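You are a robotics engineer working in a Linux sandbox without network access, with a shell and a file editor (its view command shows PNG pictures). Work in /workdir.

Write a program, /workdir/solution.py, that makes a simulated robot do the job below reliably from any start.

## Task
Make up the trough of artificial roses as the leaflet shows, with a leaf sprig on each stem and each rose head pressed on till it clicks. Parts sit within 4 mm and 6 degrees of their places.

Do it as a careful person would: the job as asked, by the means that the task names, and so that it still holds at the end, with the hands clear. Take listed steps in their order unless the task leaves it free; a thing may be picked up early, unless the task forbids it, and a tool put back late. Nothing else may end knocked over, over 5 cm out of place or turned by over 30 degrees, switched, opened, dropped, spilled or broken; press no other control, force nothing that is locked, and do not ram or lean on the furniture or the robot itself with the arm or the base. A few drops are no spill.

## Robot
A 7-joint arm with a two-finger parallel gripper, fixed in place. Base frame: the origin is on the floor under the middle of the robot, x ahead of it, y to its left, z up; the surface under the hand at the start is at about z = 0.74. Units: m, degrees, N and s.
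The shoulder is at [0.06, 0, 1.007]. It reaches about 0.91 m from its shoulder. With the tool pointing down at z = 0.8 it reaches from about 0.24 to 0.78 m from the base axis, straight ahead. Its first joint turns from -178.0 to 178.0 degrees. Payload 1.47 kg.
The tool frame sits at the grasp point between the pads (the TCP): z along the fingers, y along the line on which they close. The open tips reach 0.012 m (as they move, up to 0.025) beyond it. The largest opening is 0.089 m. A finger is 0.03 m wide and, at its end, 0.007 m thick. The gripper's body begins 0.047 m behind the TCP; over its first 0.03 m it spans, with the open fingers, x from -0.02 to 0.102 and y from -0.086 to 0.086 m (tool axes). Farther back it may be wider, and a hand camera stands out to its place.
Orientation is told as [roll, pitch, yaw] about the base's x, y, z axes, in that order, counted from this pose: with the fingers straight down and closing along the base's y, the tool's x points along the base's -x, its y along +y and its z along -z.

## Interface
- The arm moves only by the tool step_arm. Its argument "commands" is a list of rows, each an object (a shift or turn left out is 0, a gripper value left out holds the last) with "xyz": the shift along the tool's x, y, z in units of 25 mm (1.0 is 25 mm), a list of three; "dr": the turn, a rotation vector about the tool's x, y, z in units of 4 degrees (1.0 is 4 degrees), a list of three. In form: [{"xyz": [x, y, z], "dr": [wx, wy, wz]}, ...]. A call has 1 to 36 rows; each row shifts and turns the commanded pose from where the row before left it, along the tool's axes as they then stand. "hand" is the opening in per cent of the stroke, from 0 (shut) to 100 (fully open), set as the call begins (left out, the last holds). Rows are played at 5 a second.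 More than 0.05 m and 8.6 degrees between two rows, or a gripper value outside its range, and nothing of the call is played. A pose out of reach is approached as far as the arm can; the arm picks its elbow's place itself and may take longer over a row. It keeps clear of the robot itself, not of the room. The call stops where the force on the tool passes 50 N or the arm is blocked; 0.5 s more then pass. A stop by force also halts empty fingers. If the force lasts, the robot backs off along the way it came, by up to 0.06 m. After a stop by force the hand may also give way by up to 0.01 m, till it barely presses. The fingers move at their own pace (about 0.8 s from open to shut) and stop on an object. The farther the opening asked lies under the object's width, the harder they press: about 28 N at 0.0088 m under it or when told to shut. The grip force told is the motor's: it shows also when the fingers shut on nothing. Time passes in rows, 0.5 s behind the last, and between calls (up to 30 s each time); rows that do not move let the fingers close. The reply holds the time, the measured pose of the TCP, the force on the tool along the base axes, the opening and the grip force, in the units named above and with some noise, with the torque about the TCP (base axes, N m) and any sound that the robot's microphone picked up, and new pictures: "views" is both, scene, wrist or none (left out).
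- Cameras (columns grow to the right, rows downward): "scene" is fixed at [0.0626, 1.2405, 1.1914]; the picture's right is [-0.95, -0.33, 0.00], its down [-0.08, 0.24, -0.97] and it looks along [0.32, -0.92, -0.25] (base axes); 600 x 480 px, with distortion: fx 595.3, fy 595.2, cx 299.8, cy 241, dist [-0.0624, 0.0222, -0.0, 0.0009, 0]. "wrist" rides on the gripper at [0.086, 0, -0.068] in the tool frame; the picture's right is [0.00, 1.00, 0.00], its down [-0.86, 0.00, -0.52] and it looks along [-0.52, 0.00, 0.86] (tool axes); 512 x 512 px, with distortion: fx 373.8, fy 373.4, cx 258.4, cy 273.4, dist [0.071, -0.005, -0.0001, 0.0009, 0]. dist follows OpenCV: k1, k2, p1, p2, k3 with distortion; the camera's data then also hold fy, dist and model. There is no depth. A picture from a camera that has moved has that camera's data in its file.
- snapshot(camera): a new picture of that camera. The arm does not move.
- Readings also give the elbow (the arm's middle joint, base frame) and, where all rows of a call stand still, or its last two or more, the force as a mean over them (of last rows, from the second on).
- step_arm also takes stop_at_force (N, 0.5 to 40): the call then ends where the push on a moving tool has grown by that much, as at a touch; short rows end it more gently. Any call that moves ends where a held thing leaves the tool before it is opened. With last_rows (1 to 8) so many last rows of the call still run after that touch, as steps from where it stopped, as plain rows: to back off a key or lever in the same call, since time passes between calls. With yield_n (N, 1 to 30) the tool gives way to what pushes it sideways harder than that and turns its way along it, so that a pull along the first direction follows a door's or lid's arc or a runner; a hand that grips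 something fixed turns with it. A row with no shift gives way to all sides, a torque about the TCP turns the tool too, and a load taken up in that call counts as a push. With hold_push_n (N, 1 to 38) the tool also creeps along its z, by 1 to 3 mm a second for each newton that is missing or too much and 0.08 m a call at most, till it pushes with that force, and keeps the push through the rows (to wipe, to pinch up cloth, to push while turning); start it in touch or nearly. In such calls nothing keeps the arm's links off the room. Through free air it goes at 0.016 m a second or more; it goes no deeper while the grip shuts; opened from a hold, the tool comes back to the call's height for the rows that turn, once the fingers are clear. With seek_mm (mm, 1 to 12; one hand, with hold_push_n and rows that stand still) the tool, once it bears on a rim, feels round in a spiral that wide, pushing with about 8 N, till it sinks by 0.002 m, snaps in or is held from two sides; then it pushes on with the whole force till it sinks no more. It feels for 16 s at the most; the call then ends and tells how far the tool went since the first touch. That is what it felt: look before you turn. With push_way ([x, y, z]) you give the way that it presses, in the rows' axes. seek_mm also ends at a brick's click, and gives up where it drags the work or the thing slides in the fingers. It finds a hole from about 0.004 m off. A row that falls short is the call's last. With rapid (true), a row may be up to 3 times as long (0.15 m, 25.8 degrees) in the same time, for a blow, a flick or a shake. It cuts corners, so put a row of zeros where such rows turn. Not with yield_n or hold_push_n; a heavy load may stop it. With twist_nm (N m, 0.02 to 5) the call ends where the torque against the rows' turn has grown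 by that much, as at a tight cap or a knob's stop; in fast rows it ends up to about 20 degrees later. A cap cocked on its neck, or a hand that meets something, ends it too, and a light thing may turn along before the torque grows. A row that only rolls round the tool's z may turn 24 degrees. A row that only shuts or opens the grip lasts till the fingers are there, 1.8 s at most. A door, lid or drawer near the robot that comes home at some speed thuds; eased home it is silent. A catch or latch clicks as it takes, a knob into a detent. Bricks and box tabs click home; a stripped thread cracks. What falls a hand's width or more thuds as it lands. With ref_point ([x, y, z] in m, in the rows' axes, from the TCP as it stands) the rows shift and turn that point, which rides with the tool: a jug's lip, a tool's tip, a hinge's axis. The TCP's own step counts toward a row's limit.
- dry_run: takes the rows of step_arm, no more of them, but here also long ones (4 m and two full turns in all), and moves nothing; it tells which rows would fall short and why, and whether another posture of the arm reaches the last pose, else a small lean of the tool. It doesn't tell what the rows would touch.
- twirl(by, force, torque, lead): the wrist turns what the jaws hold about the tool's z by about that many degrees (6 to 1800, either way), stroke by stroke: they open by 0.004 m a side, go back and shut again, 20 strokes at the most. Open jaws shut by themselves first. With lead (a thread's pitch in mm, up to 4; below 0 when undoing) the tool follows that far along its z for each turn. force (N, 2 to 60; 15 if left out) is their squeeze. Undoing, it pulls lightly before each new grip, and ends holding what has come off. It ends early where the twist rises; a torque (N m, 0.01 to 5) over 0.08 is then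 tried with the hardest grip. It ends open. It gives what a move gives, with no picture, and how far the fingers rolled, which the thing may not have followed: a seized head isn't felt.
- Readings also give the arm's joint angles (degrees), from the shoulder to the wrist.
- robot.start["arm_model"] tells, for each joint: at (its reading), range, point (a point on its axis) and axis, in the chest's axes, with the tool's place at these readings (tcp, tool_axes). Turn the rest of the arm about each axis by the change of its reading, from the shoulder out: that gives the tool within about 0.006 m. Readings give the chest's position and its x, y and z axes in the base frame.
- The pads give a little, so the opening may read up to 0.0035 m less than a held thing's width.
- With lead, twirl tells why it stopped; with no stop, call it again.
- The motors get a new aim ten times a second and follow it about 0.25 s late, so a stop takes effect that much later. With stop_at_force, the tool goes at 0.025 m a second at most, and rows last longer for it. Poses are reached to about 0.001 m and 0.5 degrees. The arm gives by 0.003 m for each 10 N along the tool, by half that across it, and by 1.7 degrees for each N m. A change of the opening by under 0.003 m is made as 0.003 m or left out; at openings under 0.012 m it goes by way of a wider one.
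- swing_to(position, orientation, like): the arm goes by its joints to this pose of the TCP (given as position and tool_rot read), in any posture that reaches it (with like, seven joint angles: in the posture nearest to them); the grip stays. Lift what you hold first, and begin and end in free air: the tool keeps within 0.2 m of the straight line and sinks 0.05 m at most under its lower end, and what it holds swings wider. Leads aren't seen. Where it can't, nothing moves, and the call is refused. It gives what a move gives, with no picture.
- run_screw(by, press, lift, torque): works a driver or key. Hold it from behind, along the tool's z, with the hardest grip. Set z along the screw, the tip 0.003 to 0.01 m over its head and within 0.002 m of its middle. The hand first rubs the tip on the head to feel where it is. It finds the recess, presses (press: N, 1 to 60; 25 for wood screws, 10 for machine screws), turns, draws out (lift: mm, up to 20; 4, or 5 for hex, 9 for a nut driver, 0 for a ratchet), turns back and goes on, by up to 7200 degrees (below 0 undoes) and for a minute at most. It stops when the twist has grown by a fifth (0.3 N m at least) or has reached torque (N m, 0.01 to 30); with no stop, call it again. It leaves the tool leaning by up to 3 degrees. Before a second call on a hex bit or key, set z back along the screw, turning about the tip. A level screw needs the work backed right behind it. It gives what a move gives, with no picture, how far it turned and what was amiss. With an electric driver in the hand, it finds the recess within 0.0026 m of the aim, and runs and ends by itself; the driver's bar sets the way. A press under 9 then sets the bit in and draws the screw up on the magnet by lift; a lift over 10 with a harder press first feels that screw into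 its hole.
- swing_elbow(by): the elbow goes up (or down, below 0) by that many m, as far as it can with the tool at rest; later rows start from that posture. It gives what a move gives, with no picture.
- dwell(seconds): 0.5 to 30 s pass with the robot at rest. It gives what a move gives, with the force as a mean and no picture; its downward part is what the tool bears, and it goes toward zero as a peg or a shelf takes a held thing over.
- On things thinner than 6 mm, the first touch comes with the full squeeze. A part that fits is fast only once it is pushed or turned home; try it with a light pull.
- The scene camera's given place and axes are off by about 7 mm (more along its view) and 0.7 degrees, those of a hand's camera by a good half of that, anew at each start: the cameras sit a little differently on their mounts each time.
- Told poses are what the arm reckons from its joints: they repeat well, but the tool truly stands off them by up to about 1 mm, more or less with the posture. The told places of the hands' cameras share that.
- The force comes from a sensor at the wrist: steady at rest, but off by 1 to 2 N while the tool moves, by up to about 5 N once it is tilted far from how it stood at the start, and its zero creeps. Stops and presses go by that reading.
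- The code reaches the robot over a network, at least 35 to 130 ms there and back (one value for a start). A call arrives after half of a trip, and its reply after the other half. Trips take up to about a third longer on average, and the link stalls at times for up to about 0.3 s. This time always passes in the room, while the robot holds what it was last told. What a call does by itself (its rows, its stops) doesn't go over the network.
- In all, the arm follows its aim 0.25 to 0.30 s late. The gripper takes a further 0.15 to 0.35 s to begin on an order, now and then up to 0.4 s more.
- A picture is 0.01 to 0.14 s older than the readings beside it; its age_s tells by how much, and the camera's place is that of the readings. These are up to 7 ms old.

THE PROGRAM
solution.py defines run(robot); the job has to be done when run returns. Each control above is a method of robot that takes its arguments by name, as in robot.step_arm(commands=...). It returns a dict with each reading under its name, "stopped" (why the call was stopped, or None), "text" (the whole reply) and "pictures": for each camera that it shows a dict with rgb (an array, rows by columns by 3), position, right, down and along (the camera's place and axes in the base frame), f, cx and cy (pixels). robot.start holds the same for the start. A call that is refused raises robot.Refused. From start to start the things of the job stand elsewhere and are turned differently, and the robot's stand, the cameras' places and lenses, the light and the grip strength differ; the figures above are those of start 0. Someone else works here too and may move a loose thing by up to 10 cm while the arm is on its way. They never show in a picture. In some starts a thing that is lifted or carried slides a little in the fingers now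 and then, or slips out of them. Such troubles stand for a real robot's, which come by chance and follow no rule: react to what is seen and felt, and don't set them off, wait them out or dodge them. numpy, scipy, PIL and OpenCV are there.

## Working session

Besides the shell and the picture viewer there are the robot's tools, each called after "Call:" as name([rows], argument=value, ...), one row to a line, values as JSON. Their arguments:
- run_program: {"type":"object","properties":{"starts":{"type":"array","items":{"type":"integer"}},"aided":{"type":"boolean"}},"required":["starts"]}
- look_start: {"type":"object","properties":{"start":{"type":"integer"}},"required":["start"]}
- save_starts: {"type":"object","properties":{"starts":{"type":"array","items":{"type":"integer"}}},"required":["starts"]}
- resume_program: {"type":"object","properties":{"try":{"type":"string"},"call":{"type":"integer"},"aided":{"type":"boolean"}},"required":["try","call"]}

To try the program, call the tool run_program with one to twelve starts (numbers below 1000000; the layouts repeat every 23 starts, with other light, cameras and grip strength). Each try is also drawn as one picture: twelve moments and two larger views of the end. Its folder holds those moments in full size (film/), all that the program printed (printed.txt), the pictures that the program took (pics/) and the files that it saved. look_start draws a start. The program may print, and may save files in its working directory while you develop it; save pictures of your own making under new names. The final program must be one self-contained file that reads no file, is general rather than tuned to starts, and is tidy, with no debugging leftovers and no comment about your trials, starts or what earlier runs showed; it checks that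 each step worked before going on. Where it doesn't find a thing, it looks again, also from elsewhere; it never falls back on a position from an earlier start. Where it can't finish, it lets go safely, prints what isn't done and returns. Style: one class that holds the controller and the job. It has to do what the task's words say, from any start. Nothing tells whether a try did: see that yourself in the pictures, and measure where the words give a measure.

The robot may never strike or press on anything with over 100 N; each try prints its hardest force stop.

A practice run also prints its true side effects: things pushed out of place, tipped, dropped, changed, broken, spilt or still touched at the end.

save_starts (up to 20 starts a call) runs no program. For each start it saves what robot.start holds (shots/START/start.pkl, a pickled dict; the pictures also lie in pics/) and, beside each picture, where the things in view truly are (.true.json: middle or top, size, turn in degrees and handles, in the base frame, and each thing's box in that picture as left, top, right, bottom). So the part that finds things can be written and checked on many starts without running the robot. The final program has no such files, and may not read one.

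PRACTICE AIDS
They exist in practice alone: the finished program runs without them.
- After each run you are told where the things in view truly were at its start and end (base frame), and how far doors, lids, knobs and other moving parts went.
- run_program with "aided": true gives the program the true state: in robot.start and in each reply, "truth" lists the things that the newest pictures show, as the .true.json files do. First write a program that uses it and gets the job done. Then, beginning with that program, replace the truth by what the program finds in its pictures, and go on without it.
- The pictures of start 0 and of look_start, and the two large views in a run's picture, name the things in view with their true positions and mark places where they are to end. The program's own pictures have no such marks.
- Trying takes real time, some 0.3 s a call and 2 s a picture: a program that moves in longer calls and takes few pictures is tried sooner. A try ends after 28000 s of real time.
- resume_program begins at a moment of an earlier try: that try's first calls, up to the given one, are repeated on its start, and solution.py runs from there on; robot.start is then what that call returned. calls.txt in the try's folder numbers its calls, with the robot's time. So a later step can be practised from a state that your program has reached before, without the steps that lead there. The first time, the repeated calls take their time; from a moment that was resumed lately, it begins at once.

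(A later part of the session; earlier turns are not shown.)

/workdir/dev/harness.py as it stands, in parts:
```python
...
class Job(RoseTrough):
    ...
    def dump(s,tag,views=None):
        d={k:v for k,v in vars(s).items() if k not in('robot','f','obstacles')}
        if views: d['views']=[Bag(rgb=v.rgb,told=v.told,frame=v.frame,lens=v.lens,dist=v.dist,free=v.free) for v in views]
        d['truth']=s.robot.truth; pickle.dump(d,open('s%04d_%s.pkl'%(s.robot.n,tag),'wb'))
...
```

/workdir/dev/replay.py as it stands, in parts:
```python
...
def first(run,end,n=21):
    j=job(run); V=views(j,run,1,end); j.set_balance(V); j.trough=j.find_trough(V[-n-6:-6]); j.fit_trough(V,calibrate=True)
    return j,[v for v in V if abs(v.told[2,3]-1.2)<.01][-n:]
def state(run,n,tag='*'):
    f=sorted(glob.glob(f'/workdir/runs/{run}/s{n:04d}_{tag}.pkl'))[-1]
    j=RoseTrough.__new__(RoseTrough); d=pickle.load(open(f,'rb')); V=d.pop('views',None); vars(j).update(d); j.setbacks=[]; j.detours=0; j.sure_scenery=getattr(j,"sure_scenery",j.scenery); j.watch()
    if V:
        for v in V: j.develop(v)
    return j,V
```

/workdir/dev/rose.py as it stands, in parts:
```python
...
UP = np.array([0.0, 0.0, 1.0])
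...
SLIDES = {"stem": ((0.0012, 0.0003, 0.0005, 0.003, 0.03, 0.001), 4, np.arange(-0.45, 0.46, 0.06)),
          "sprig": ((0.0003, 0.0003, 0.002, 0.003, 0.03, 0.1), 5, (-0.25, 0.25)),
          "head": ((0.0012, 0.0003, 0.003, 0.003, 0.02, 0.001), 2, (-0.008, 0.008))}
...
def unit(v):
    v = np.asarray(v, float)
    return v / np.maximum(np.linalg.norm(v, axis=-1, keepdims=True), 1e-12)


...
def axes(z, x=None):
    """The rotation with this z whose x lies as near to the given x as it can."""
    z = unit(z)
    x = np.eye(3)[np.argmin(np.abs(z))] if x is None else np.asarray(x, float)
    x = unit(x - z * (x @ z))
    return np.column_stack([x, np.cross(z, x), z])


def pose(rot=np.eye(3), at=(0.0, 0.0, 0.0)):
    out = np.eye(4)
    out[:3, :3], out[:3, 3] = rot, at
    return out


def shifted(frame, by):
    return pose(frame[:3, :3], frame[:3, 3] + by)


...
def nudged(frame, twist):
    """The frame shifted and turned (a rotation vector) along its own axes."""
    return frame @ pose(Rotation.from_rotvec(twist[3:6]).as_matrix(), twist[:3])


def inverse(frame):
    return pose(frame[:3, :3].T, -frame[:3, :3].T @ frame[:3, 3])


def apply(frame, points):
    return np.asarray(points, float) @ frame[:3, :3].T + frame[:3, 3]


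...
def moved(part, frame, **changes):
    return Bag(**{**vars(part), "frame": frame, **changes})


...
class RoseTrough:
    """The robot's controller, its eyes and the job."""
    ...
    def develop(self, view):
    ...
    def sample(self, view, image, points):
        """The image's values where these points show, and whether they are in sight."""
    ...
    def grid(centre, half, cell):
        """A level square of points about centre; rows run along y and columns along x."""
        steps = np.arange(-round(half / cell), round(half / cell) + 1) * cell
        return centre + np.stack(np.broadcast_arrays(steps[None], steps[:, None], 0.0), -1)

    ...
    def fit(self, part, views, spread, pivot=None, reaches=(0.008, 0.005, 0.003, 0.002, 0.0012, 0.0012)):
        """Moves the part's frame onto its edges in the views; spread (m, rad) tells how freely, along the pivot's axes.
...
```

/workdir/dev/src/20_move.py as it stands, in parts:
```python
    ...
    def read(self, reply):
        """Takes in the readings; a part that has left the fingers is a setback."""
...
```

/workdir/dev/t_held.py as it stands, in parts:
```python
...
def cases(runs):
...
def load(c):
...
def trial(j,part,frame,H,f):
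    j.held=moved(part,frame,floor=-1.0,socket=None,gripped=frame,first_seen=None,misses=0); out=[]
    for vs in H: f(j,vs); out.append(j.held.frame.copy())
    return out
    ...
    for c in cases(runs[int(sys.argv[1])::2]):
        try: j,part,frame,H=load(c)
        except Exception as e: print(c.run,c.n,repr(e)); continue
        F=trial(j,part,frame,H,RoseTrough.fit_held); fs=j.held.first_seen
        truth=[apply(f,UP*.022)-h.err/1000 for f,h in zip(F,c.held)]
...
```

```bash
cd /workdir; awk '/PLAN white head socket 4/{p=1} p' runs/026_start64/log.txt | cut -c1-200 | head -40; awk '/PLAN white head socket 4/{p=1} p' runs/026_start64/log.txt | grep -E 'MAP|PRINT|PLAN|FINAL' | cut -c1-200
```

```text
524 639s PLAN white head socket 4 [0.261 0.808 0.773] cost 3.2 theta 40 2s 
533 648s  examine 4 white head b0.83 err[-0.1 -0.6 3.0] tilt0.7/0
536 654s  atgrasp b0.75 [0.7 1.1 -0.3] err[0.6 0.5 2.7] tilt0.7/0
538 656s  held b0.88 w42.4 g28 shift [0.0 -0.0 0.0] 0.0deg err[1.0 -0.1 -3.1] tilt0.7/0
540 658s  held b0.88 w42.4 g29 shift [4.2 -0.1 -6.2] 0.2deg err[5.3 -0.1 -9.7] tilt0.4/0
550 670s  stem 4 b0.59 err[0.6 -0.5 0.4] tilt0.5/0
550 670s  held b0.85 w42.4 g28 shift [-0.3 -0.0 0.2] 0.0deg err[5.8 0.2 -8.7] tilt0.4/1
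552 672s  held b0.79 w42.4 g28 shift [0.4 0.0 -0.2] 0.0deg err[5.6 -0.1 -8.7] tilt0.7/1
555 676s     step_arm stopped in row 10: the force on the tool changed by as much as was ask [0.5, -0.4, 0.9]
555 676s  slide short 12.3 F [ 0.5 -0.4  0.9]
557 677s  held b0.83 w42.4 g28 shift [-0.1 -0.0 0.0] 0.0deg err[6.1 0.5 -9.4] tilt0.6/1
559 681s     step_arm stopped in row 9: the force on the tool changed by as much as was aske [0.4, -0.5, 0.7]
559 681s  slide short 12.2 F [ 0.4 -0.5  0.7]
561 682s  held b0.78 w42.4 g28 shift [0.1 -0.0 -0.1] 0.0deg err[5.8 0.2 -8.8] tilt0.6/1
563 686s     step_arm stopped in row 10: the force on the tool changed by as much as was ask [0.4, -0.6, 1.1]
563 686s  slide short 12.3 F [ 0.4 -0.6  1.1]
565 687s  held b0.79 w42.4 g28 shift [-0.0 -0.0 0.0] 0.0deg err[6.1 0.1 -9.2] tilt0.6/1
568 691s     step_arm stopped in row 9: the force on the tool changed by as much as was aske [0.6, -0.5, 0.6]
568 691s  slide short 12.5 F [ 0.6 -0.5  0.6]
570 692s  held b0.80 w42.4 g28 shift [0.1 0.0 -0.0] 0.0deg err[5.3 0.3 -8.9] tilt0.6/1
573 697s     step_arm stopped in row 10: the force on the tool changed by as much as was ask [0.2, -0.4, 1.1]
573 697s  slide short 12.1 F [ 0.2 -0.4  1.1]
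583 704s  stem 4 b0.66 err[-0.0 -0.1 -0.1] tilt1.6/1
583 704s  held b0.85 w42.4 g28 shift [-0.2 -0.0 0.1] 0.0deg err[5.9 -0.4 -8.4] tilt0.2/1
585 706s  held b0.82 w42.4 g27 shift [0.2 -0.0 -0.1] 0.0deg err[6.2 0.7 -9.0] tilt1.4/2
587 710s     step_arm stopped in row 10: the force on the tool changed by as much as was ask [0.1, -0.1, 0.8]
587 710s  slide short 11.8 F [ 0.1 -0.1  0.8]
589 711s  held b0.80 w42.4 g27 shift [0.1 0.0 -0.1] 0.1deg err[5.9 -0.1 -8.9] tilt1.5/2
592 716s     step_arm stopped in row 10: the force on the tool changed by as much as was ask [-0.6, -0.6, 0.3]
592 716s  slide short 12.3 F [-0.6 -0.6  0.3]
594 717s  held b0.80 w42.4 g28 shift [-0.1 -0.0 0.1] 0.1deg err[5.3 -0.1 -9.0] tilt1.4/3
597 720s     step_arm stopped in row 5: the force on the tool changed by as much as was aske [1.1, 0.6, 1.4]
597 720s  slide short 15.0 F [1.1 0.6 1.4]
599 721s  held b0.76 w42.4 g28 shift [0.4 0.0 -1.1] 0.2deg err[7.4 -0.0 -8.1] tilt1.9/13
602 725s     step_arm stopped in row 4: the force on the tool changed by as much as was aske [0.4, -1.2, 1.5]
602 725s  slide short 22.7 F [ 0.4 -1.2  1.5]
604 725s  held b0.77 w42.4 g28 shift [0.0 0.0 -0.0] 0.4deg err[8.1 0.6 -7.8] tilt1.7/12
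607 729s     step_arm stopped in row 5: the force on the tool changed by as much as was aske [0.5, -0.3, 1.6]
607 729s  slide short 22.7 F [ 0.5 -0.3  1.6]
617 736s  stem 4 b0.40 err[2.0 -1.1 -0.2] tilt1.7/1
524 639s PLAN white head socket 4 [0.261 0.808 0.773] cost 3.2 theta 40 2s 
726 847s MAP 36 loose 4 [('white head', [0.4, 0.33, 0.76], 0.93, 178)] cam [-4.2 -0.9 -0.4] trough [354.2 466.4 811.4]
726 847s PLAN white head socket None [0.401 0.325 0.755] cost 26.3 theta 130 33s 
797 951s MAP 24 loose 4 [('white head', [0.55, 0.17, 0.76], 0.87, 69)] cam [-4.2 -0.9 -0.4] trough [354.2 466.3 811.3]
797 951s PLAN white head socket 4 [0.553 0.172 0.762] cost 2.5 theta 10 1s 
913 1080s PRINT setback: the white head is not to be seen at its place 
987 1142s MAP 36 loose 3 [] cam [-4.2 -0.9 -0.4] trough [354.2 466.3 811.3]
1037 1201s MAP 24 loose 4 [('white head', [0.41, 0.39, 0.82], 0.87, 180)] cam [-4.2 -0.9 -0.4] trough [354.2 466.4 811.3]
1037 1201s PRINT setback: the white head can't be gripped where it lies 
1113 1296s MAP 36 loose 3 [] cam [-4.2 -0.9 -0.4] trough [354.3 466.4 811.3]
1163 1358s MAP 24 loose 4 [('white head', [0.41, 0.39, 0.82], 0.85, 180)] cam [-4.2 -0.9 -0.4] trough [354.3 466.3 811.3]
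1163 1358s PRINT setback: the white head can't be gripped where it lies 
1239 1455s MAP 36 loose 3 [] cam [-4.2 -0.9 -0.4] trough [354.3 466.4 811.3]
1289 1515s MAP 24 loose 4 [('white head', [0.41, 0.39, 0.82], 0.86, 179)] cam [-4.2 -0.9 -0.4] trough [354.2 466.3 811.3]
1289 1515s PRINT setback: the white head can't be gripped where it lies 
1365 1608s MAP 36 loose 3 [] cam [-4.2 -0.9 -0.4] trough [354.3 466.3 811.2]
1415 1665s MAP 24 loose 4 [('white head', [0.41, 0.39, 0.82], 0.84, 179)] cam [-4.2 -0.9 -0.4] trough [354.2 466.4 811.2]
1415 1665s PLAN pink head socket 1 [0.031 0.577 0.786] cost 0.0 theta 0 12s 
1470 1744s PLAN pink head socket 3 [0.167 0.413 0.772] cost 0.0 theta 0 12s 
1524 1811s PLAN purple head socket 2 [0.224 0.318 0.772] cost 0.0 theta 0 12s 
1615 1922s PRINT setback: the white head can't be gripped where it lies 
1688 2016s MAP 36 loose 0 [] cam [-4.2 -0.9 -0.4] trough [354.2 466.4 811.2]
1738 2069s MAP 24 loose 1 [('white head', [0.41, 0.39, 0.82], 0.86, 179)] cam [-4.2 -0.9 -0.4] trough [354.2 466.4 811.0]
1738 2069s PRINT setback: the white head can't be gripped where it lies 
1814 2164s MAP 36 loose 0 [] cam [-4.2 -0.9 -0.4] trough [354.4 466.3 811.2]
1864 2220s MAP 24 loose 1 [('white head', [0.41, 0.39, 0.82], 0.89, 179)] cam [-4.2 -0.9 -0.4] trough [354.3 466.3 811.2]
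1864 2220s PRINT setback: the white head can't be gripped where it lies 
1876 2262s PRINT not done: the white head at socket 5 
1876 2262s FINAL stem[1.5, 0.5, 0.0, 0.0] sprig[1.5, 0.0, 0.0, 2.0] head[28.4, 113.0, 180.0, 0.0]
```

```bash
cd /workdir; awk '$1>=617 && $1<=915' runs/026_start64/log.txt | grep -v -E 'TINT|step_arm stopped' | cut -c1-170
```

```text
617 736s  stem 4 b0.40 err[2.0 -1.1 -0.2] tilt1.7/1
617 736s  held b0.84 w42.4 g28 shift [-0.2 -0.1 0.1] 0.9deg err[7.2 -0.3 -7.8] tilt1.5/13
619 738s  held b0.80 w42.4 g28 shift [-0.0 0.1 0.1] 1.7deg err[7.2 0.6 -7.9] tilt1.4/13
622 742s  slide short 22.0 F [ 0.3 -0.8  1.1]
624 742s  held b0.75 w42.4 g27 shift [0.1 0.0 -0.1] 3.5deg err[7.1 0.0 -7.7] tilt1.8/13
627 747s  slide short 16.2 F [ 0.1 -0.6  0.4]
629 748s  held b0.76 w42.4 g28 shift [-0.1 0.1 0.1] 6.9deg err[7.6 0.5 -7.7] tilt1.8/14
632 751s  slide short 16.0 F [ 1.1 -0.4  1.4]
634 752s  held b0.81 w42.4 g28 shift [0.1 0.1 0.1] 13.9deg err[7.2 0.1 -7.8] tilt1.5/12
637 757s  slide short 16.0 F [-0.1 -0.7  0.7]
639 758s  held b0.67 w42.4 g28 shift [-0.5 0.2 0.4] 27.8deg err[7.5 0.7 -7.4] tilt2.1/13
642 762s  slide short 19.1 F [-0.3 -0.7  0. ]
644 765s SETDOWN white head
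647 770s  held b0.83 w42.4 g27 shift [-1.0 0.3 0.5] 55.5deg err[6.1 1.0 -6.3] tilt0.1/14
726 847s MAP 36 loose 4 [('white head', [0.4, 0.33, 0.76], 0.93, 178)] cam [-4.2 -0.9 -0.4] trough [354.2 466.4 811.4]
726 847s PLAN white head socket None [0.401 0.325 0.755] cost 26.3 theta 130 33s 
734 887s  examine 3 white head b0.96 err[-0.2 -1.5 3.0] tilt179.0/180
737 893s  atgrasp b0.69 [0.1 0.2 0.8] err[-0.1 -1.3 3.7] tilt179.1/180
739 895s  held b0.75 w42.8 g28 shift [0.0 0.0 0.0] 0.0deg err[1.5 0.7 -2.8] tilt179.0/179
741 897s  held b0.84 w42.8 g28 shift [0.5 -0.1 -0.4] 0.2deg err[2.2 0.8 -3.1] tilt178.8/179
741 897s SETDOWN white head
744 903s  held b0.87 w42.8 g28 shift [0.1 0.0 0.1] 0.2deg err[1.5 -0.3 -3.5] tilt99.8/101
797 951s MAP 24 loose 4 [('white head', [0.55, 0.17, 0.76], 0.87, 69)] cam [-4.2 -0.9 -0.4] trough [354.2 466.3 811.3]
797 951s PLAN white head socket 4 [0.553 0.172 0.762] cost 2.5 theta 10 1s 
809 976s  examine 4 white head b0.83 err[-0.2 1.0 2.9] tilt64.5/63
812 983s  atgrasp b0.70 [0.7 -1.0 -1.2] err[0.5 0.1 1.6] tilt64.6/63
814 985s  held b0.59 w41.2 g27 shift [0.0 -0.0 -0.0] 0.0deg err[2.2 -1.0 -2.1] tilt64.5/63
816 987s  held b0.53 w41.2 g28 shift [-0.1 -0.0 -0.0] 0.1deg err[2.5 -0.6 -2.2] tilt64.4/63
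825 996s  stem 4 b0.69 err[0.1 0.5 -0.0] tilt1.2/1
825 996s  held b0.53 w41.2 g28 shift [-0.1 0.0 -1.0] 0.1deg err[2.5 -0.8 -2.3] tilt1.9/7
827 998s  held b0.53 w41.2 g28 shift [0.0 0.0 0.0] 0.0deg err[2.5 -1.0 -1.8] tilt1.1/6
830 1002s  slide short 13.7 F [ 0.5 -0.6  0.6]
832 1003s  held b0.50 w41.2 g27 shift [0.8 -0.0 -1.0] 0.3deg err[3.4 -0.2 -2.9] tilt1.1/6
835 1007s  slide short 14.3 F [ 0.5 -0.5  0.8]
837 1008s  held b0.53 w41.2 g27 shift [-0.0 0.0 -0.0] 0.1deg err[3.4 -0.9 -3.7] tilt1.5/6
840 1011s  slide short 14.2 F [ 0.1 -0.4  0.5]
842 1012s  held b0.50 w41.2 g28 shift [-0.1 0.0 0.1] 0.0deg err[3.3 -1.0 -3.6] tilt1.1/6
845 1016s  slide short 14.0 F [ 0.4 -0.4  0.3]
847 1017s  held b0.47 w41.2 g28 shift [0.1 -0.0 -0.5] 0.1deg err[2.9 -0.6 -3.9] tilt1.1/6
850 1021s  slide short 14.8 F [ 0.4 -0.5  0.5]
860 1029s  stem 4 b0.65 err[0.1 -0.5 0.9] tilt0.4/0
860 1029s  held b0.58 w41.2 g28 shift [-0.3 -0.0 0.2] 0.3deg err[3.3 -1.4 -4.1] tilt1.5/6
862 1030s  held b0.44 w41.2 g27 shift [0.2 0.1 0.6] 0.5deg err[3.4 -1.2 -3.0] tilt1.0/5
865 1034s  slide short 14.2 F [ 0.3 -0.5  0.6]
867 1035s  held b0.48 w41.2 g27 shift [0.1 0.1 -0.9] 0.4deg err[3.5 -1.0 -3.5] tilt0.2/5
870 1039s  slide short 15.1 F [ 0.1 -0.4  0.7]
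872 1040s  held b0.48 w41.2 g27 shift [0.0 -0.1 0.0] 0.1deg err[3.7 -0.3 -3.6] tilt0.3/5
875 1044s  slide short 15.0 F [ 0.2 -0.7  0.5]
877 1045s  held b0.53 w41.2 g28 shift [0.0 0.0 -0.3] 0.2deg err[3.1 -0.8 -4.2] tilt0.5/5
880 1049s  slide short 15.1 F [ 0.2 -0.3  0.6]
882 1050s  held b0.43 w41.2 g27 shift [0.1 0.0 -0.2] 0.0deg err[3.7 -0.5 -4.4] tilt0.6/4
885 1056s  slide short 3.1 F [ 0.4 -0.5  0.6]
902 1070s  press False 19 F [-7.5  3.3 19.2] 49.5/2 49.4/5 49.3/6 49.2/7 49.1/9 49.1/10 49.0/12 48.9/14 48.8/15 48.6/16 47.4/16 45.3/15 43.4/15 42.9/16 42.5/17 42.1/18 41
903 1070s  held b0.43 w41.2 g28 shift [0.0 0.0 0.0] 0.0deg err[0.5 -0.3 -1.5] tilt1.0/14
913 1080s CHECK False white head 4 b0.43 off [-4.8 -1.7 -5.0] err[34.8 -21.0 83.4] tilt0.8/180 
913 1080s PRINT setback: the white head is not to be seen at its place 
```

```bash
cd /workdir/runs; python3 -c "
import cv2,numpy as np
fs=['o0538_held_head.jpg','o0540_held_head.jpg','o0814_held_head.jpg','o0827_held_head.jpg']
cv2.imwrite('/workdir/dev/a.png',np.hstack([cv2.resize(cv2.imread('026_start64/'+f)[:,:256],(360,360)) for f in fs]))"
python3 - <<'E'
import glob,re,numpy as np
lat=[];first=[]
for f in sorted(glob.glob('02[2-6]_start*/log.txt')+glob.glob('01[89]_start*/log.txt')):
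    kind=None;last=None
    for l in open(f):
        m=re.search(r'PLAN (\w+) (\w+) socket (\w+).*theta (\d+)',l)
        if m: kind=m[2];theta=int(m[4]);n=0
        m=re.search(r'held b.*err\[(.*?)\] tilt([\d.]+)/(\d+)',l)
        if m: last=(m[1],m[3])
        m=re.search(r'slide short ([-\d.]+)',l)
        if m and kind=='head':
            if n==0: first.append((f[:11],l.split()[0],theta,float(m[1]),last))
            n+=1
        m=re.search(r'press (\w+) (\d+) F \[(.*?)\]',l)
        if m:
            F=np.array(m[3].split(),float); lat.append(np.hypot(*F[:2]))
            if m[1]=='False' or lat[-1]>2.2: print(f[:11],l[:200].strip())
print(len(lat),np.percentile(lat,[50,90,99]).round(1)); s=np.array([x[3] for x in first]); print(len(s),np.percentile(s[s<8],[0,5,50,95,100]))
for x in first:
    if x[3]>6 or x[3]<0 or abs(float(x[4][0].split()[0]))>2.2 or int(x[4][1])>2: print(x)
E
```

```text
023_start34 800 991s  press True 17 F [ 0.1  2.8 18. ] 37.6/3 37.1/5 37.2/6 36.7/8 36.6/9 36.5/11 36.4/12 36.3/13 36.2/15 36.0/18 35.4/18
023_start34 1084 1339s  press True 16 F [ 0.4  2.5 16.9] 69.7/3 69.6/4 69.4/7 69.4/8 69.3/9 69.3/10 69.1/13 69.0/14 69.1/16 69.1/16 67.9/17
023_start34 1134 1390s  press True 17 F [ 0.5  2.5 18.1] 68.7/3 68.6/4 68.4/6 68.4/8 68.3/9 68.5/10 68.4/13 68.3/14 68.3/15 68.2/16 67.3/18
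023_start48 1166 1517s  press True 18 F [-0.5  2.6 20.6] 55.9/4 55.7/5 55.4/7 55.3/8 55.1/10 55.1/11 55.0/13 54.8/14 54.7/15 54.6/16 54.5/17 54.3/19 53.5/21
026_start64 902 1070s  press False 19 F [-7.5  3.3 19.2] 49.5/2 49.4/5 49.3/6 49.2/7 49.1/9 49.1/10 49.0/12 48.9/14 48.8/15 48.6/16 47.4/16 45.3/15 43.4/15 42.9/16 42.5/17 42.1/18 41.4/19
124 [0.8 1.5 2.8]
193 [-5.8   1.51  2.9   4.6   6.  ]
('018_start14', '752', 0, -5.8, ('-7.8 -0.4 28.6', '4'))
('018_start14', '1297', 0, 4.2, ('-0.3 0.5 -1.5', '3'))
('018_start5/', '547', 0, 3.5, ('0.7 0.2 -1.0', '3'))
('019_start18', '2677', 40, 14.5, ('7.1 0.6 -10.6', '0'))
('019_start30', '2477', 0, -1.6, ('5.5 -4.0 8.0', '62'))
('019_start30', '3802', 10, 13.9, ('1.6 -0.5 -2.2', '8'))
('019_start32', '1539', 10, 13.2, ('0.1 -0.6 -1.4', '4'))
('019_start37', '2098', 10, 12.5, ('2.2 -0.7 -0.5', '2'))
('022_start24', '816', 0, 3.7, ('0.2 0.1 -1.0', '3'))
('023_start36', '1020', 30, 4.6, ('1.1 -0.2 -2.0', '3'))
('023_start47', '1660', 60, 11.9, ('-1.5 0.2 -2.8', '1'))
('025_start64', '562', 40, 23.5, ('5.9 -0.8 -10.1', '4'))
('025_start64', '1059', 20, 3.0, ('0.5 0.6 -1.8', '3'))
('025_start65', '616', 0, 3.4, ('-0.0 -0.2 -0.7', '3'))
('025_start70', '812', 40, 14.6, ('1.1 0.4 -1.9', '5'))
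('025_start71', '783', 40, 3.7, ('0.5 0.2 -0.9', '4'))
('025_start72', '648', 0, 13.3, ('1.6 -0.7 -1.2', '0'))
('026_start64', '555', 40, 12.3, ('5.6 -0.1 -8.7', '1'))
('026_start64', '830', 10, 13.7, ('2.5 -1.0 -1.8', '6'))
```

View /workdir/dev/a.png

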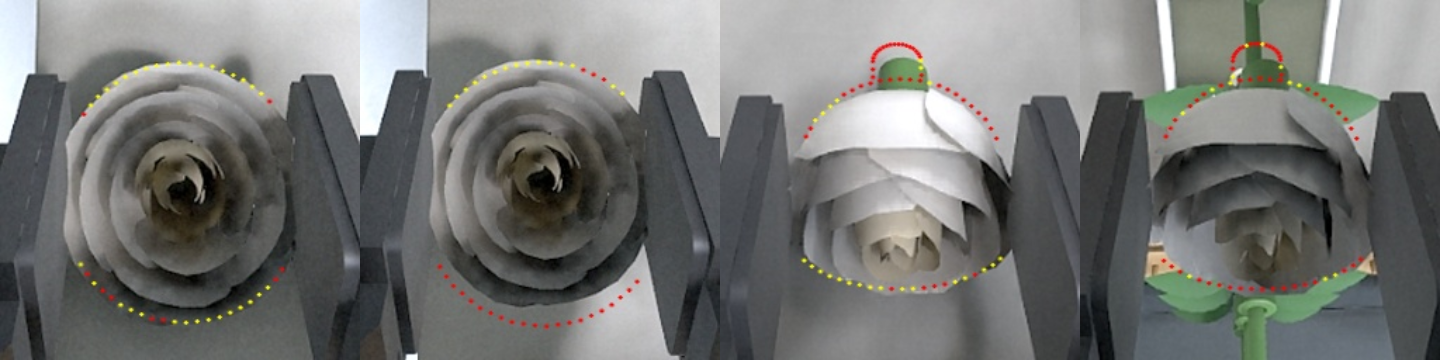

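```bash
cd /workdir/dev; cat > t_held3.py <<'E'
import glob,pickle,sys
from t_held import *
def raw(j,part,frame,S,fresh):
    """the fitted frames, look by look"""
    out=[]
    for k,views in enumerate(S):
        anchor=frame; pinch = apply(anchor, UP * apply(inverse(anchor), 0.012 * UP)[2])
        pivot = pose(axes(anchor[:3, 2], np.cross([0, 1, 0], anchor[:3, 2])), pinch); spread, freedom, slides = SLIDES['head']; G=[]
        for slide in (0,) if fresh and not k else (0,*slides):
            there = nudged(pivot, np.eye(6)[freedom] * slide); g = moved(part, there @ inverse(pivot) @ anchor,floor=-1.)
            g.borne = j.fit(g, views, spread, there, (0.006, 0.004, 0.003, 0.002, 0.0012, 0.0012)); G.append(g)
        G[0].evidence+=4*len(views); b=max(G,key=lambda g:g.evidence); out.append((b.frame,b.borne))
    return out
if __name__=='__main__':
    for c in cases(['026_start64','026_start73']):
        j,part,frame,H=load(c)
        F=trial(j,part,frame,H,RoseTrough.fit_held); truth=[apply(f,UP*.022)-h.err/1000 for f,h in zip(F,c.held)]
        S=[[Bag(rgb=v.rgb,frame=v.frame,lens=v.lens,dist=v.dist,free=v.free) for v in vs] for vs in H]
        pickle.dump((c,j.balance,part,frame,S,truth,0),open(f'/tmp/held/{c.run}_{c.n}.pkl','wb'))
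    j,_=state('025_start64',532,'choose'); R=[]
    for f in sorted(glob.glob('/tmp/held/*.pkl')):
        c,j.balance,part,frame,S,truth,rep=pickle.load(open(f,'rb'))
        for vs in S:
            for v in vs: j.develop(v)
        R.append((c,frame,S[0][0].frame[:3,3],truth,raw(j,part,frame,S,True)))
    pickle.dump(R,open('/tmp/raw.pkl','wb'))
E
OMP_NUM_THREADS=1 timeout 550 python3 t_held3.py; cat > t_held4.py <<'E'
import pickle
from rose import *
R=pickle.load(open('/tmp/raw.pkl','rb'))
def est(frame,eye,first,best,way,keep):
    c=apply(frame,UP*.031); by=apply(best@inverse(first),c)-c; sight=unit((c-eye)*[1,0,1]); across=np.cross(sight,[0,1,0])
    slide=way*(by@across)/(way@across); slide=slide+sight*np.clip((by-slide)@sight,-keep,keep)
    return shifted(frame,slide)
print('real slides (truth change, mm):')
for c,frame,eye,truth,F in R:
    if len(F)==4 and np.linalg.norm(truth[3]-truth[0])>.0028: print('  ',c.run,c.n,c.variant,c.theta,np.sign(frame[0,2]),(1000*(truth[3]-truth[0])).round(1),c.held[3].true)
for name,way,keep in (('free',UP,1),('z',UP,0),('z1.5',UP,.0015),('zx',unit([.2,0,1]),0),('z-x',unit([-.2,0,1]),0)):
    E=[];N=[]
    for c,frame,eye,truth,F in R:
        if len(F)<4: continue
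        e=[1000*(apply(est(frame,eye,F[0][0],F[k][0],way,keep),UP*.022)-truth[k])@frame[:3,:3] for k in (2,3)]
        E.append([(np.hypot(*x[:2]),x[2]) for x in e]); N.append(f'{c.run} {c.n} {c.variant} {c.theta}')
    E=np.array(E); print(name,len(E),'lat rms %.2f ax %.2f sd %.2f'%(np.sqrt((E[...,0]**2).mean()),E[...,1].mean(),E[...,1].std()))
    for n,x in zip(N,E):
        if x[:,0].min()>1.9 or np.abs(x[:,1]).max()>3.8: print('     ',n,x.round(1).tolist())
E
python3 t_held4.py
```

```text
Traceback (most recent call last):
  File "/workdir/dev/t_held3.py", line 16, in <module>
    j,part,frame,H=load(c)
                   ~~~~^^^
  File "/workdir/dev/t_held.py", line 20, in load
    part=min(j.loose,key=lambda p:np.linalg.norm(middle(p)-c.at)); V=views(j,c.run,c.n,c.exam[0],.054)[-c.exam[1]:]; j.examine(part,V)
                                                                                                                     ~~~~~~~~~^^^^^^^^
  File "/workdir/dev/rose.py", line 1304, in examine
    raise RuntimeError(f"the {part.name} is no longer where it was")
RuntimeError: the purple head is no longer where it was
Traceback (most recent call last):
  File "/workdir/dev/t_held4.py", line 3, in <module>
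    R=pickle.load(open('/tmp/raw.pkl','rb'))
                  ~~~~^^^^^^^^^^^^^^^^^^^^^
FileNotFoundError: [Errno 2] No such file or directory: '/tmp/raw.pkl'
```

```bash
cd /workdir/dev; python3 - <<'E'
s=open('t_held3.py').read()
s=s.replace("        j,part,frame,H=load(c)\n","        try: j,part,frame,H=load(c)\n        except Exception as e: print(c.run,c.n,e); continue\n")
open('t_held3.py','w').write(s)
E
OMP_NUM_THREADS=1 timeout 550 python3 t_held3.py; python3 t_held4.py
```

```text
026_start64 1524 the purple head is no longer where it was
real slides (truth change, mm):
   022_start24 784 purple 0 1.0 [-0.4  0.4 -4.9] 3
   023_start34 757 white 20 -1.0 [-0.8 -0.2 -4.4] 2
   024_start43 469 white 0 -1.0 [ 0.   0.3 -6. ] 0
   025_start64 532 white 40 1.0 [ 1.9  0.9 -5.1] 4
   025_start65 584 pink 0 -1.0 [ 1.4 -0.2 -6. ] 3
   026_start64 524 white 40 1.0 [-4.6 -0.   5.4] 1
free 124 lat rms 0.94 ax 1.06 sd 1.24
      023_start47 1631 pink 60 [[2.1, -0.1], [3.2, 0.1]]
      026_start64 524 white 40 [[1.1, 10.4], [1.3, 10.3]]
      026_start64 797 white 10 [[3.0, 1.8], [2.9, 1.3]]
z 124 lat rms 0.96 ax 1.24 sd 1.21
      023_start47 1631 pink 60 [[2.0, -0.7], [3.2, -0.0]]
      024_start56 597 white 40 [[1.5, 2.5], [1.3, 3.9]]
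      026_start64 524 white 40 [[1.2, 10.3], [1.3, 10.2]]
      026_start64 797 white 10 [[3.0, 1.8], [2.4, 1.0]]
z1.5 124 lat rms 0.94 ax 1.07 sd 1.23
      023_start47 1631 pink 60 [[2.1, -0.1], [3.2, 0.1]]
      026_start64 524 white 40 [[1.1, 10.4], [1.3, 10.3]]
      026_start64 797 white 10 [[3.0, 1.8], [2.9, 1.3]]
zx 124 lat rms 0.97 ax 1.20 sd 1.23
      023_start47 1631 pink 60 [[2.0, -0.7], [3.1, -0.1]]
      024_start56 597 white 40 [[1.5, 2.5], [1.4, 3.8]]
      025_start64 532 white 40 [[2.8, -1.0], [2.0, -0.1]]
      026_start64 524 white 40 [[1.2, 10.3], [1.3, 10.2]]
      026_start64 797 white 10 [[2.8, 1.7], [2.2, 0.8]]
z-x 124 lat rms 1.01 ax 1.31 sd 1.22
      022_start24 784 purple 0 [[2.5, 2.8], [2.2, 3.0]]
      023_start34 757 white 20 [[2.6, 1.2], [2.5, 1.1]]
      023_start47 1631 pink 60 [[2.1, -0.6], [3.2, 0.0]]
      024_start39 612 white 30 [[2.2, 1.8], [2.2, 1.5]]
      024_start56 597 white 40 [[1.4, 2.5], [1.3, 4.0]]
      026_start64 524 white 40 [[1.1, 10.4], [1.3, 10.3]]
      026_start64 797 white 10 [[3.2, 2.0], [2.8, 1.3]]
      026_start73 604 white 30 [[0.9, 3.9], [0.1, 4.1]]
```

```bash
cd /workdir/dev; cat > t_held5.py <<'E'
from t_held3 import *
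j,_=state('025_start64',532,'choose'); R=[]; rng=np.random.default_rng(1)
for f in sorted(glob.glob('/tmp/held/*.pkl'))[int(sys.argv[1])::2]:
    c,j.balance,part,frame,S,truth,rep=pickle.load(open(f,'rb'))
    if len(S)<4: continue
    truth=[apply(frame,UP*.022)+s/1000-h.err/1000 for s,h in zip(np.cumsum([h.shift for h in c.held],0),c.held)]
    for vs in S:
        for v in vs: j.develop(v)
    for t in range(8 if c.variant=='white' and c.theta>=20 else 2):
        d=rng.normal(0,.0008,3)*[1,0,1]*(t>0); a=shifted(frame,d)
        R.append((c,a,S[0][0].frame[:3,3],[x+d for x in truth],raw(j,part,a,S,True)))
pickle.dump(R,open(f'/tmp/raw{sys.argv[1]}.pkl','wb'))
E
export OMP_NUM_THREADS=1; time (python3 t_held5.py 0 & python3 t_held5.py 1; wait); python3 - <<'E'
s=open('t_held4.py').read()
s=s.replace("R=pickle.load(open('/tmp/raw.pkl','rb'))","R=pickle.load(open('/tmp/raw0.pkl','rb'))+pickle.load(open('/tmp/raw1.pkl','rb'))")
s=s[:s.index("print('real slides")]+s[s.index("for name,way"):]
s=s.replace(",('zx',unit([.2,0,1]),0),('z-x',unit([-.2,0,1]),0)","").replace("x[:,0].min()>1.9 or np.abs(x[:,1]).max()>3.8","x[:,0].min()>2.2 or np.abs(x[:,1]).max()>4.2")
open('t_held4.py','w').write(s)
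E
python3 t_held4.py
```

```text
free 332 lat rms 1.03 ax 1.27 sd 1.32
      025_start64 532 white 40 [[3.1, 8.2], [2.4, 8.8]]
      025_start64 532 white 40 [[3.1, 8.3], [2.4, 8.9]]
      026_start64 524 white 40 [[1.1, 10.7], [1.4, 10.2]]
      026_start64 797 white 10 [[3.2, 1.8], [3.7, 2.0]]
      026_start64 797 white 10 [[3.2, 1.8], [3.7, 2.0]]
z 332 lat rms 1.09 ax 1.40 sd 1.09
      025_start64 532 white 40 [[4.0, 1.9], [3.3, 2.1]]
      025_start64 532 white 40 [[4.0, 1.9], [3.3, 2.1]]
      026_start64 524 white 40 [[1.9, 5.2], [2.2, 4.7]]
      026_start64 797 white 10 [[3.2, 1.8], [3.2, 1.7]]
      026_start64 797 white 10 [[3.2, 1.8], [3.2, 1.7]]
      025_start72 617 pink 0 [[2.3, 2.2], [2.4, 1.8]]
      025_start72 617 pink 0 [[2.3, 2.1], [2.4, 1.9]]
z1.5 332 lat rms 1.03 ax 1.24 sd 1.12
      025_start64 532 white 40 [[3.8, 3.3], [3.1, 3.6]]
      025_start64 532 white 40 [[3.8, 3.3], [3.1, 3.6]]
      026_start64 524 white 40 [[1.7, 6.7], [2.0, 6.2]]
      026_start64 797 white 10 [[3.2, 1.8], [3.7, 2.0]]
      026_start64 797 white 10 [[3.2, 1.8], [3.7, 2.0]]
real	0m31.951s
user	0m58.239s
sys	0m1.196s
```

```bash
cd /workdir/dev; cat > t_held6.py <<'E'
from t_held3 import *
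j,_=state('025_start64',532,'choose')
def pattern(view,frame,half,front,sig):
    centre=apply(frame,UP*.031); face=apply(pose(axes(view.frame[:3,3]-centre,[0,1,0]),centre),j.grid(front*UP,half,.0004))
    light=np.log(j.sample(view,view.grey,face)[0]+.03); d=light-cv2.GaussianBlur(light,(0,0),sig)
    d=d/np.sqrt(cv2.GaussianBlur(d*d,(0,0),5)+1e-4)
    return unit(d.ravel()-d.mean())
XS,ZS=np.arange(-4,4.1,1)/1000,np.arange(-12,6.1,.5)/1000
R=[]
for f in sorted(glob.glob('/tmp/held/*.pkl'))[int(sys.argv[1])::2]:
    c,j.balance,part,frame,S,truth,rep=pickle.load(open(f,'rb'))
    if len(S)<4: continue
    truth=[apply(frame,UP*.022)+s/1000-h.err/1000 for s,h in zip(np.cumsum([h.shift for h in c.held],0),c.held)]
    for vs in S:
        for v in vs: j.develop(v)
    ref=pattern(S[0][0],frame,.013,.008,4); M=[]
    for vs in S[1:]:
        M.append([[ref@pattern(vs[-1],shifted(frame,[x,0,z]),.013,.008,4) for z in ZS] for x in XS])
    R.append((c,frame,truth,np.array(M)))
pickle.dump(R,open(f'/tmp/pat{sys.argv[1]}.pkl','wb'))
E
export OMP_NUM_THREADS=1; time (python3 t_held6.py 0 & python3 t_held6.py 1; wait); cat > t_held7.py <<'E'
import pickle
from rose import *
R=pickle.load(open('/tmp/pat0.pkl','rb'))+pickle.load(open('/tmp/pat1.pkl','rb'))
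XS,ZS=np.arange(-4,4.1,1)/1000,np.arange(-12,6.1,.5)/1000
for name,pen in (('2d',0),('2d pen',.01),('1d',9)):
    E=[];N=[];B=[]
    for c,frame,truth,M in R:
        e=[];sl=[]
        for k in (2,3):
            m=M[k-1]-pen*(1000*XS[:,None])**2; a,b=np.unravel_index(m.argmax(),m.shape); s=np.array([XS[a],0,ZS[b]]); sl.append((1000*s[::2]).round(1).tolist())
            x=1000*(apply(frame,UP*.022)+s-truth[k])@frame[:3,:3]; e.append((np.hypot(*x[:2]),x[2])); B.append(m.max())
        E.append(e); N.append(f'{c.run} {c.n} {c.variant} {c.theta} slide {sl} true {(1000*(truth[3]-truth[0]))[::2].round(1)} ncc {B[-1]:.2f}')
    E=np.array(E); print(name,len(E),'lat rms %.2f ax %.2f sd %.2f'%(np.sqrt((E[...,0]**2).mean()),E[...,1].mean(),E[...,1].std()),'ncc',np.percentile(B,[0,5,50]).round(2))
    for n,x,r in zip(N,E,R):
        if x[:,0].min()>1.9 or np.abs(x[:,1]).max()>3.6 or (name=='2d' and np.linalg.norm(r[2][3]-r[2][0])>.0028): print('     ',n,x.round(1).tolist())
E
python3 t_held7.py
```

```text
2d 124 lat rms 1.32 ax 1.27 sd 1.41 ncc [0.13 0.41 0.78]
      022_start52 747 pink 20 slide [[-4.0, 4.0], [-3.0, 3.0]] true [0.9 0. ] ncc 0.47 [[5.5, -2.7], [4.4, -1.7]]
      023_start34 757 white 20 slide [[-2.0, -4.5], [-2.0, -4.5]] true [-1.  -4.3] ncc 0.70 [[1.4, -0.4], [1.5, -0.2]]
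      023_start47 1631 pink 60 slide [[-4.0, 4.5], [3.0, -3.5]] true [-0.   0.3] ncc 0.13 [[0.7, -6.4], [4.5, 4.2]]
      023_start48 878 pink 60 slide [[4.0, -3.5], [4.0, -3.5]] true [-0.4  0.3] ncc 0.39 [[6.4, -0.8], [7.1, -1.4]]
      024_start56 597 white 40 slide [[1.0, -1.0], [3.0, -2.5]] true [-0.  -0.3] ncc 0.18 [[1.3, 4.1], [0.8, 7.1]]
      025_start64 532 white 40 slide [[4.0, -9.0], [4.0, -8.5]] true [ 2.3 -5.3] ncc 0.30 [[2.3, 5.9], [1.5, 6.0]]
      025_start65 584 pink 0 slide [[1.0, -5.5], [1.0, -5.5]] true [ 1.4 -6. ] ncc 0.57 [[1.3, 2.0], [0.4, 1.3]]
      025_start69 606 white 0 slide [[0.0, 0.0], [0.0, 0.0]] true [-0.9  0.2] ncc 0.77 [[1.9, 1.5], [2.1, 1.8]]
      026_start64 524 white 40 slide [[1.0, -1.0], [1.0, -1.0]] true [-0.3 -0.6] ncc 0.47 [[0.3, 4.7], [0.5, 4.2]]
      026_start64 797 white 10 slide [[-1.0, 1.0], [-1.0, 1.0]] true [-0.5 -1.3] ncc 0.59 [[1.9, 0.0], [1.9, -0.5]]
      022_start24 784 purple 0 slide [[-2.0, -5.0], [-2.0, -5.0]] true [-0.4 -4.9] ncc 0.55 [[1.2, 0.5], [1.2, 0.9]]
      023_start33 676 white 40 slide [[2.0, -2.5], [2.0, -2.0]] true [-0.2  0.1] ncc 0.40 [[0.8, 4.4], [2.0, 4.3]]
      024_start43 469 white 0 slide [[-2.0, -4.5], [-2.0, -4.5]] true [-0.1 -6.1] ncc 0.78 [[2.3, -0.6], [2.7, -1.2]]
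      024_start53 620 pink 60 slide [[4.0, -3.5], [4.0, -3.5]] true [-0.5 -0.6] ncc 0.15 [[2.0, 5.0], [1.0, 6.0]]
      025_start70 610 white 0 slide [[2.0, -2.0], [2.0, -2.0]] true [ 0.2 -0.4] ncc 0.50 [[2.8, 2.6], [2.3, 2.3]]
      025_start72 617 pink 0 slide [[0.0, 0.0], [0.0, 0.0]] true [ 0.1 -0.5] ncc 0.84 [[2.3, 2.1], [2.4, 1.9]]
2d pen 124 lat rms 1.25 ax 1.28 sd 1.08 ncc [0.08 0.4  0.78]
      025_start64 532 white 40 slide [[1.0, -6.5], [1.0, -6.5]] true [ 2.3 -5.3] ncc 0.24 [[3.0, 2.1], [2.4, 2.5]]
      025_start69 606 white 0 slide [[0.0, 0.0], [0.0, 0.0]] true [-0.9  0.2] ncc 0.77 [[1.9, 1.5], [2.1, 1.8]]
      026_start64 524 white 40 slide [[1.0, -1.0], [1.0, -1.0]] true [-0.3 -0.6] ncc 0.46 [[0.3, 4.7], [0.5, 4.2]]
      026_start64 797 white 10 slide [[0.0, 0.0], [0.0, 0.0]] true [-0.5 -1.3] ncc 0.59 [[3.0, 0.8], [3.0, 0.3]]
      026_start73 604 white 30 slide [[0.0, -1.5], [-1.0, -0.5]] true [-1.1  0.1] ncc 0.54 [[1.2, 4.2], [0.9, 3.0]]
      024_start53 620 pink 60 slide [[0.0, -12.0], [1.0, -1.0]] true [-0.5 -0.6] ncc 0.08 [[11.3, 5.8], [0.3, 2.1]]
      025_start72 617 pink 0 slide [[0.0, 0.0], [0.0, 0.0]] true [ 0.1 -0.5] ncc 0.84 [[2.3, 2.1], [2.4, 1.9]]
1d 124 lat rms 1.38 ax 1.28 sd 1.07 ncc [0.07 0.4  0.78]
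      025_start64 532 white 40 slide [[0.0, -6.0], [0.0, -6.0]] true [ 2.3 -5.3] ncc 0.23 [[3.4, 1.1], [2.9, 1.5]]
      025_start69 606 white 0 slide [[0.0, 0.0], [0.0, 0.0]] true [-0.9  0.2] ncc 0.77 [[1.9, 1.5], [2.1, 1.8]]
      026_start64 797 white 10 slide [[0.0, 0.0], [0.0, 0.0]] true [-0.5 -1.3] ncc 0.59 [[3.0, 0.8], [3.0, 0.3]]
      026_start73 604 white 30 slide [[0.0, -1.5], [0.0, -1.5]] true [-1.1  0.1] ncc 0.54 [[1.2, 4.2], [0.6, 4.4]]
      024_start53 620 pink 60 slide [[0.0, -12.0], [0.0, -11.5]] true [-0.5 -0.6] ncc 0.07 [[11.3, 5.8], [9.9, 6.5]]
      025_start72 617 pink 0 slide [[0.0, 0.0], [0.0, 0.0]] true [ 0.1 -0.5] ncc 0.84 [[2.3, 2.1], [2.4, 1.9]]
real	0m29.213s
user	0m52.779s
sys	0m0.975s
```

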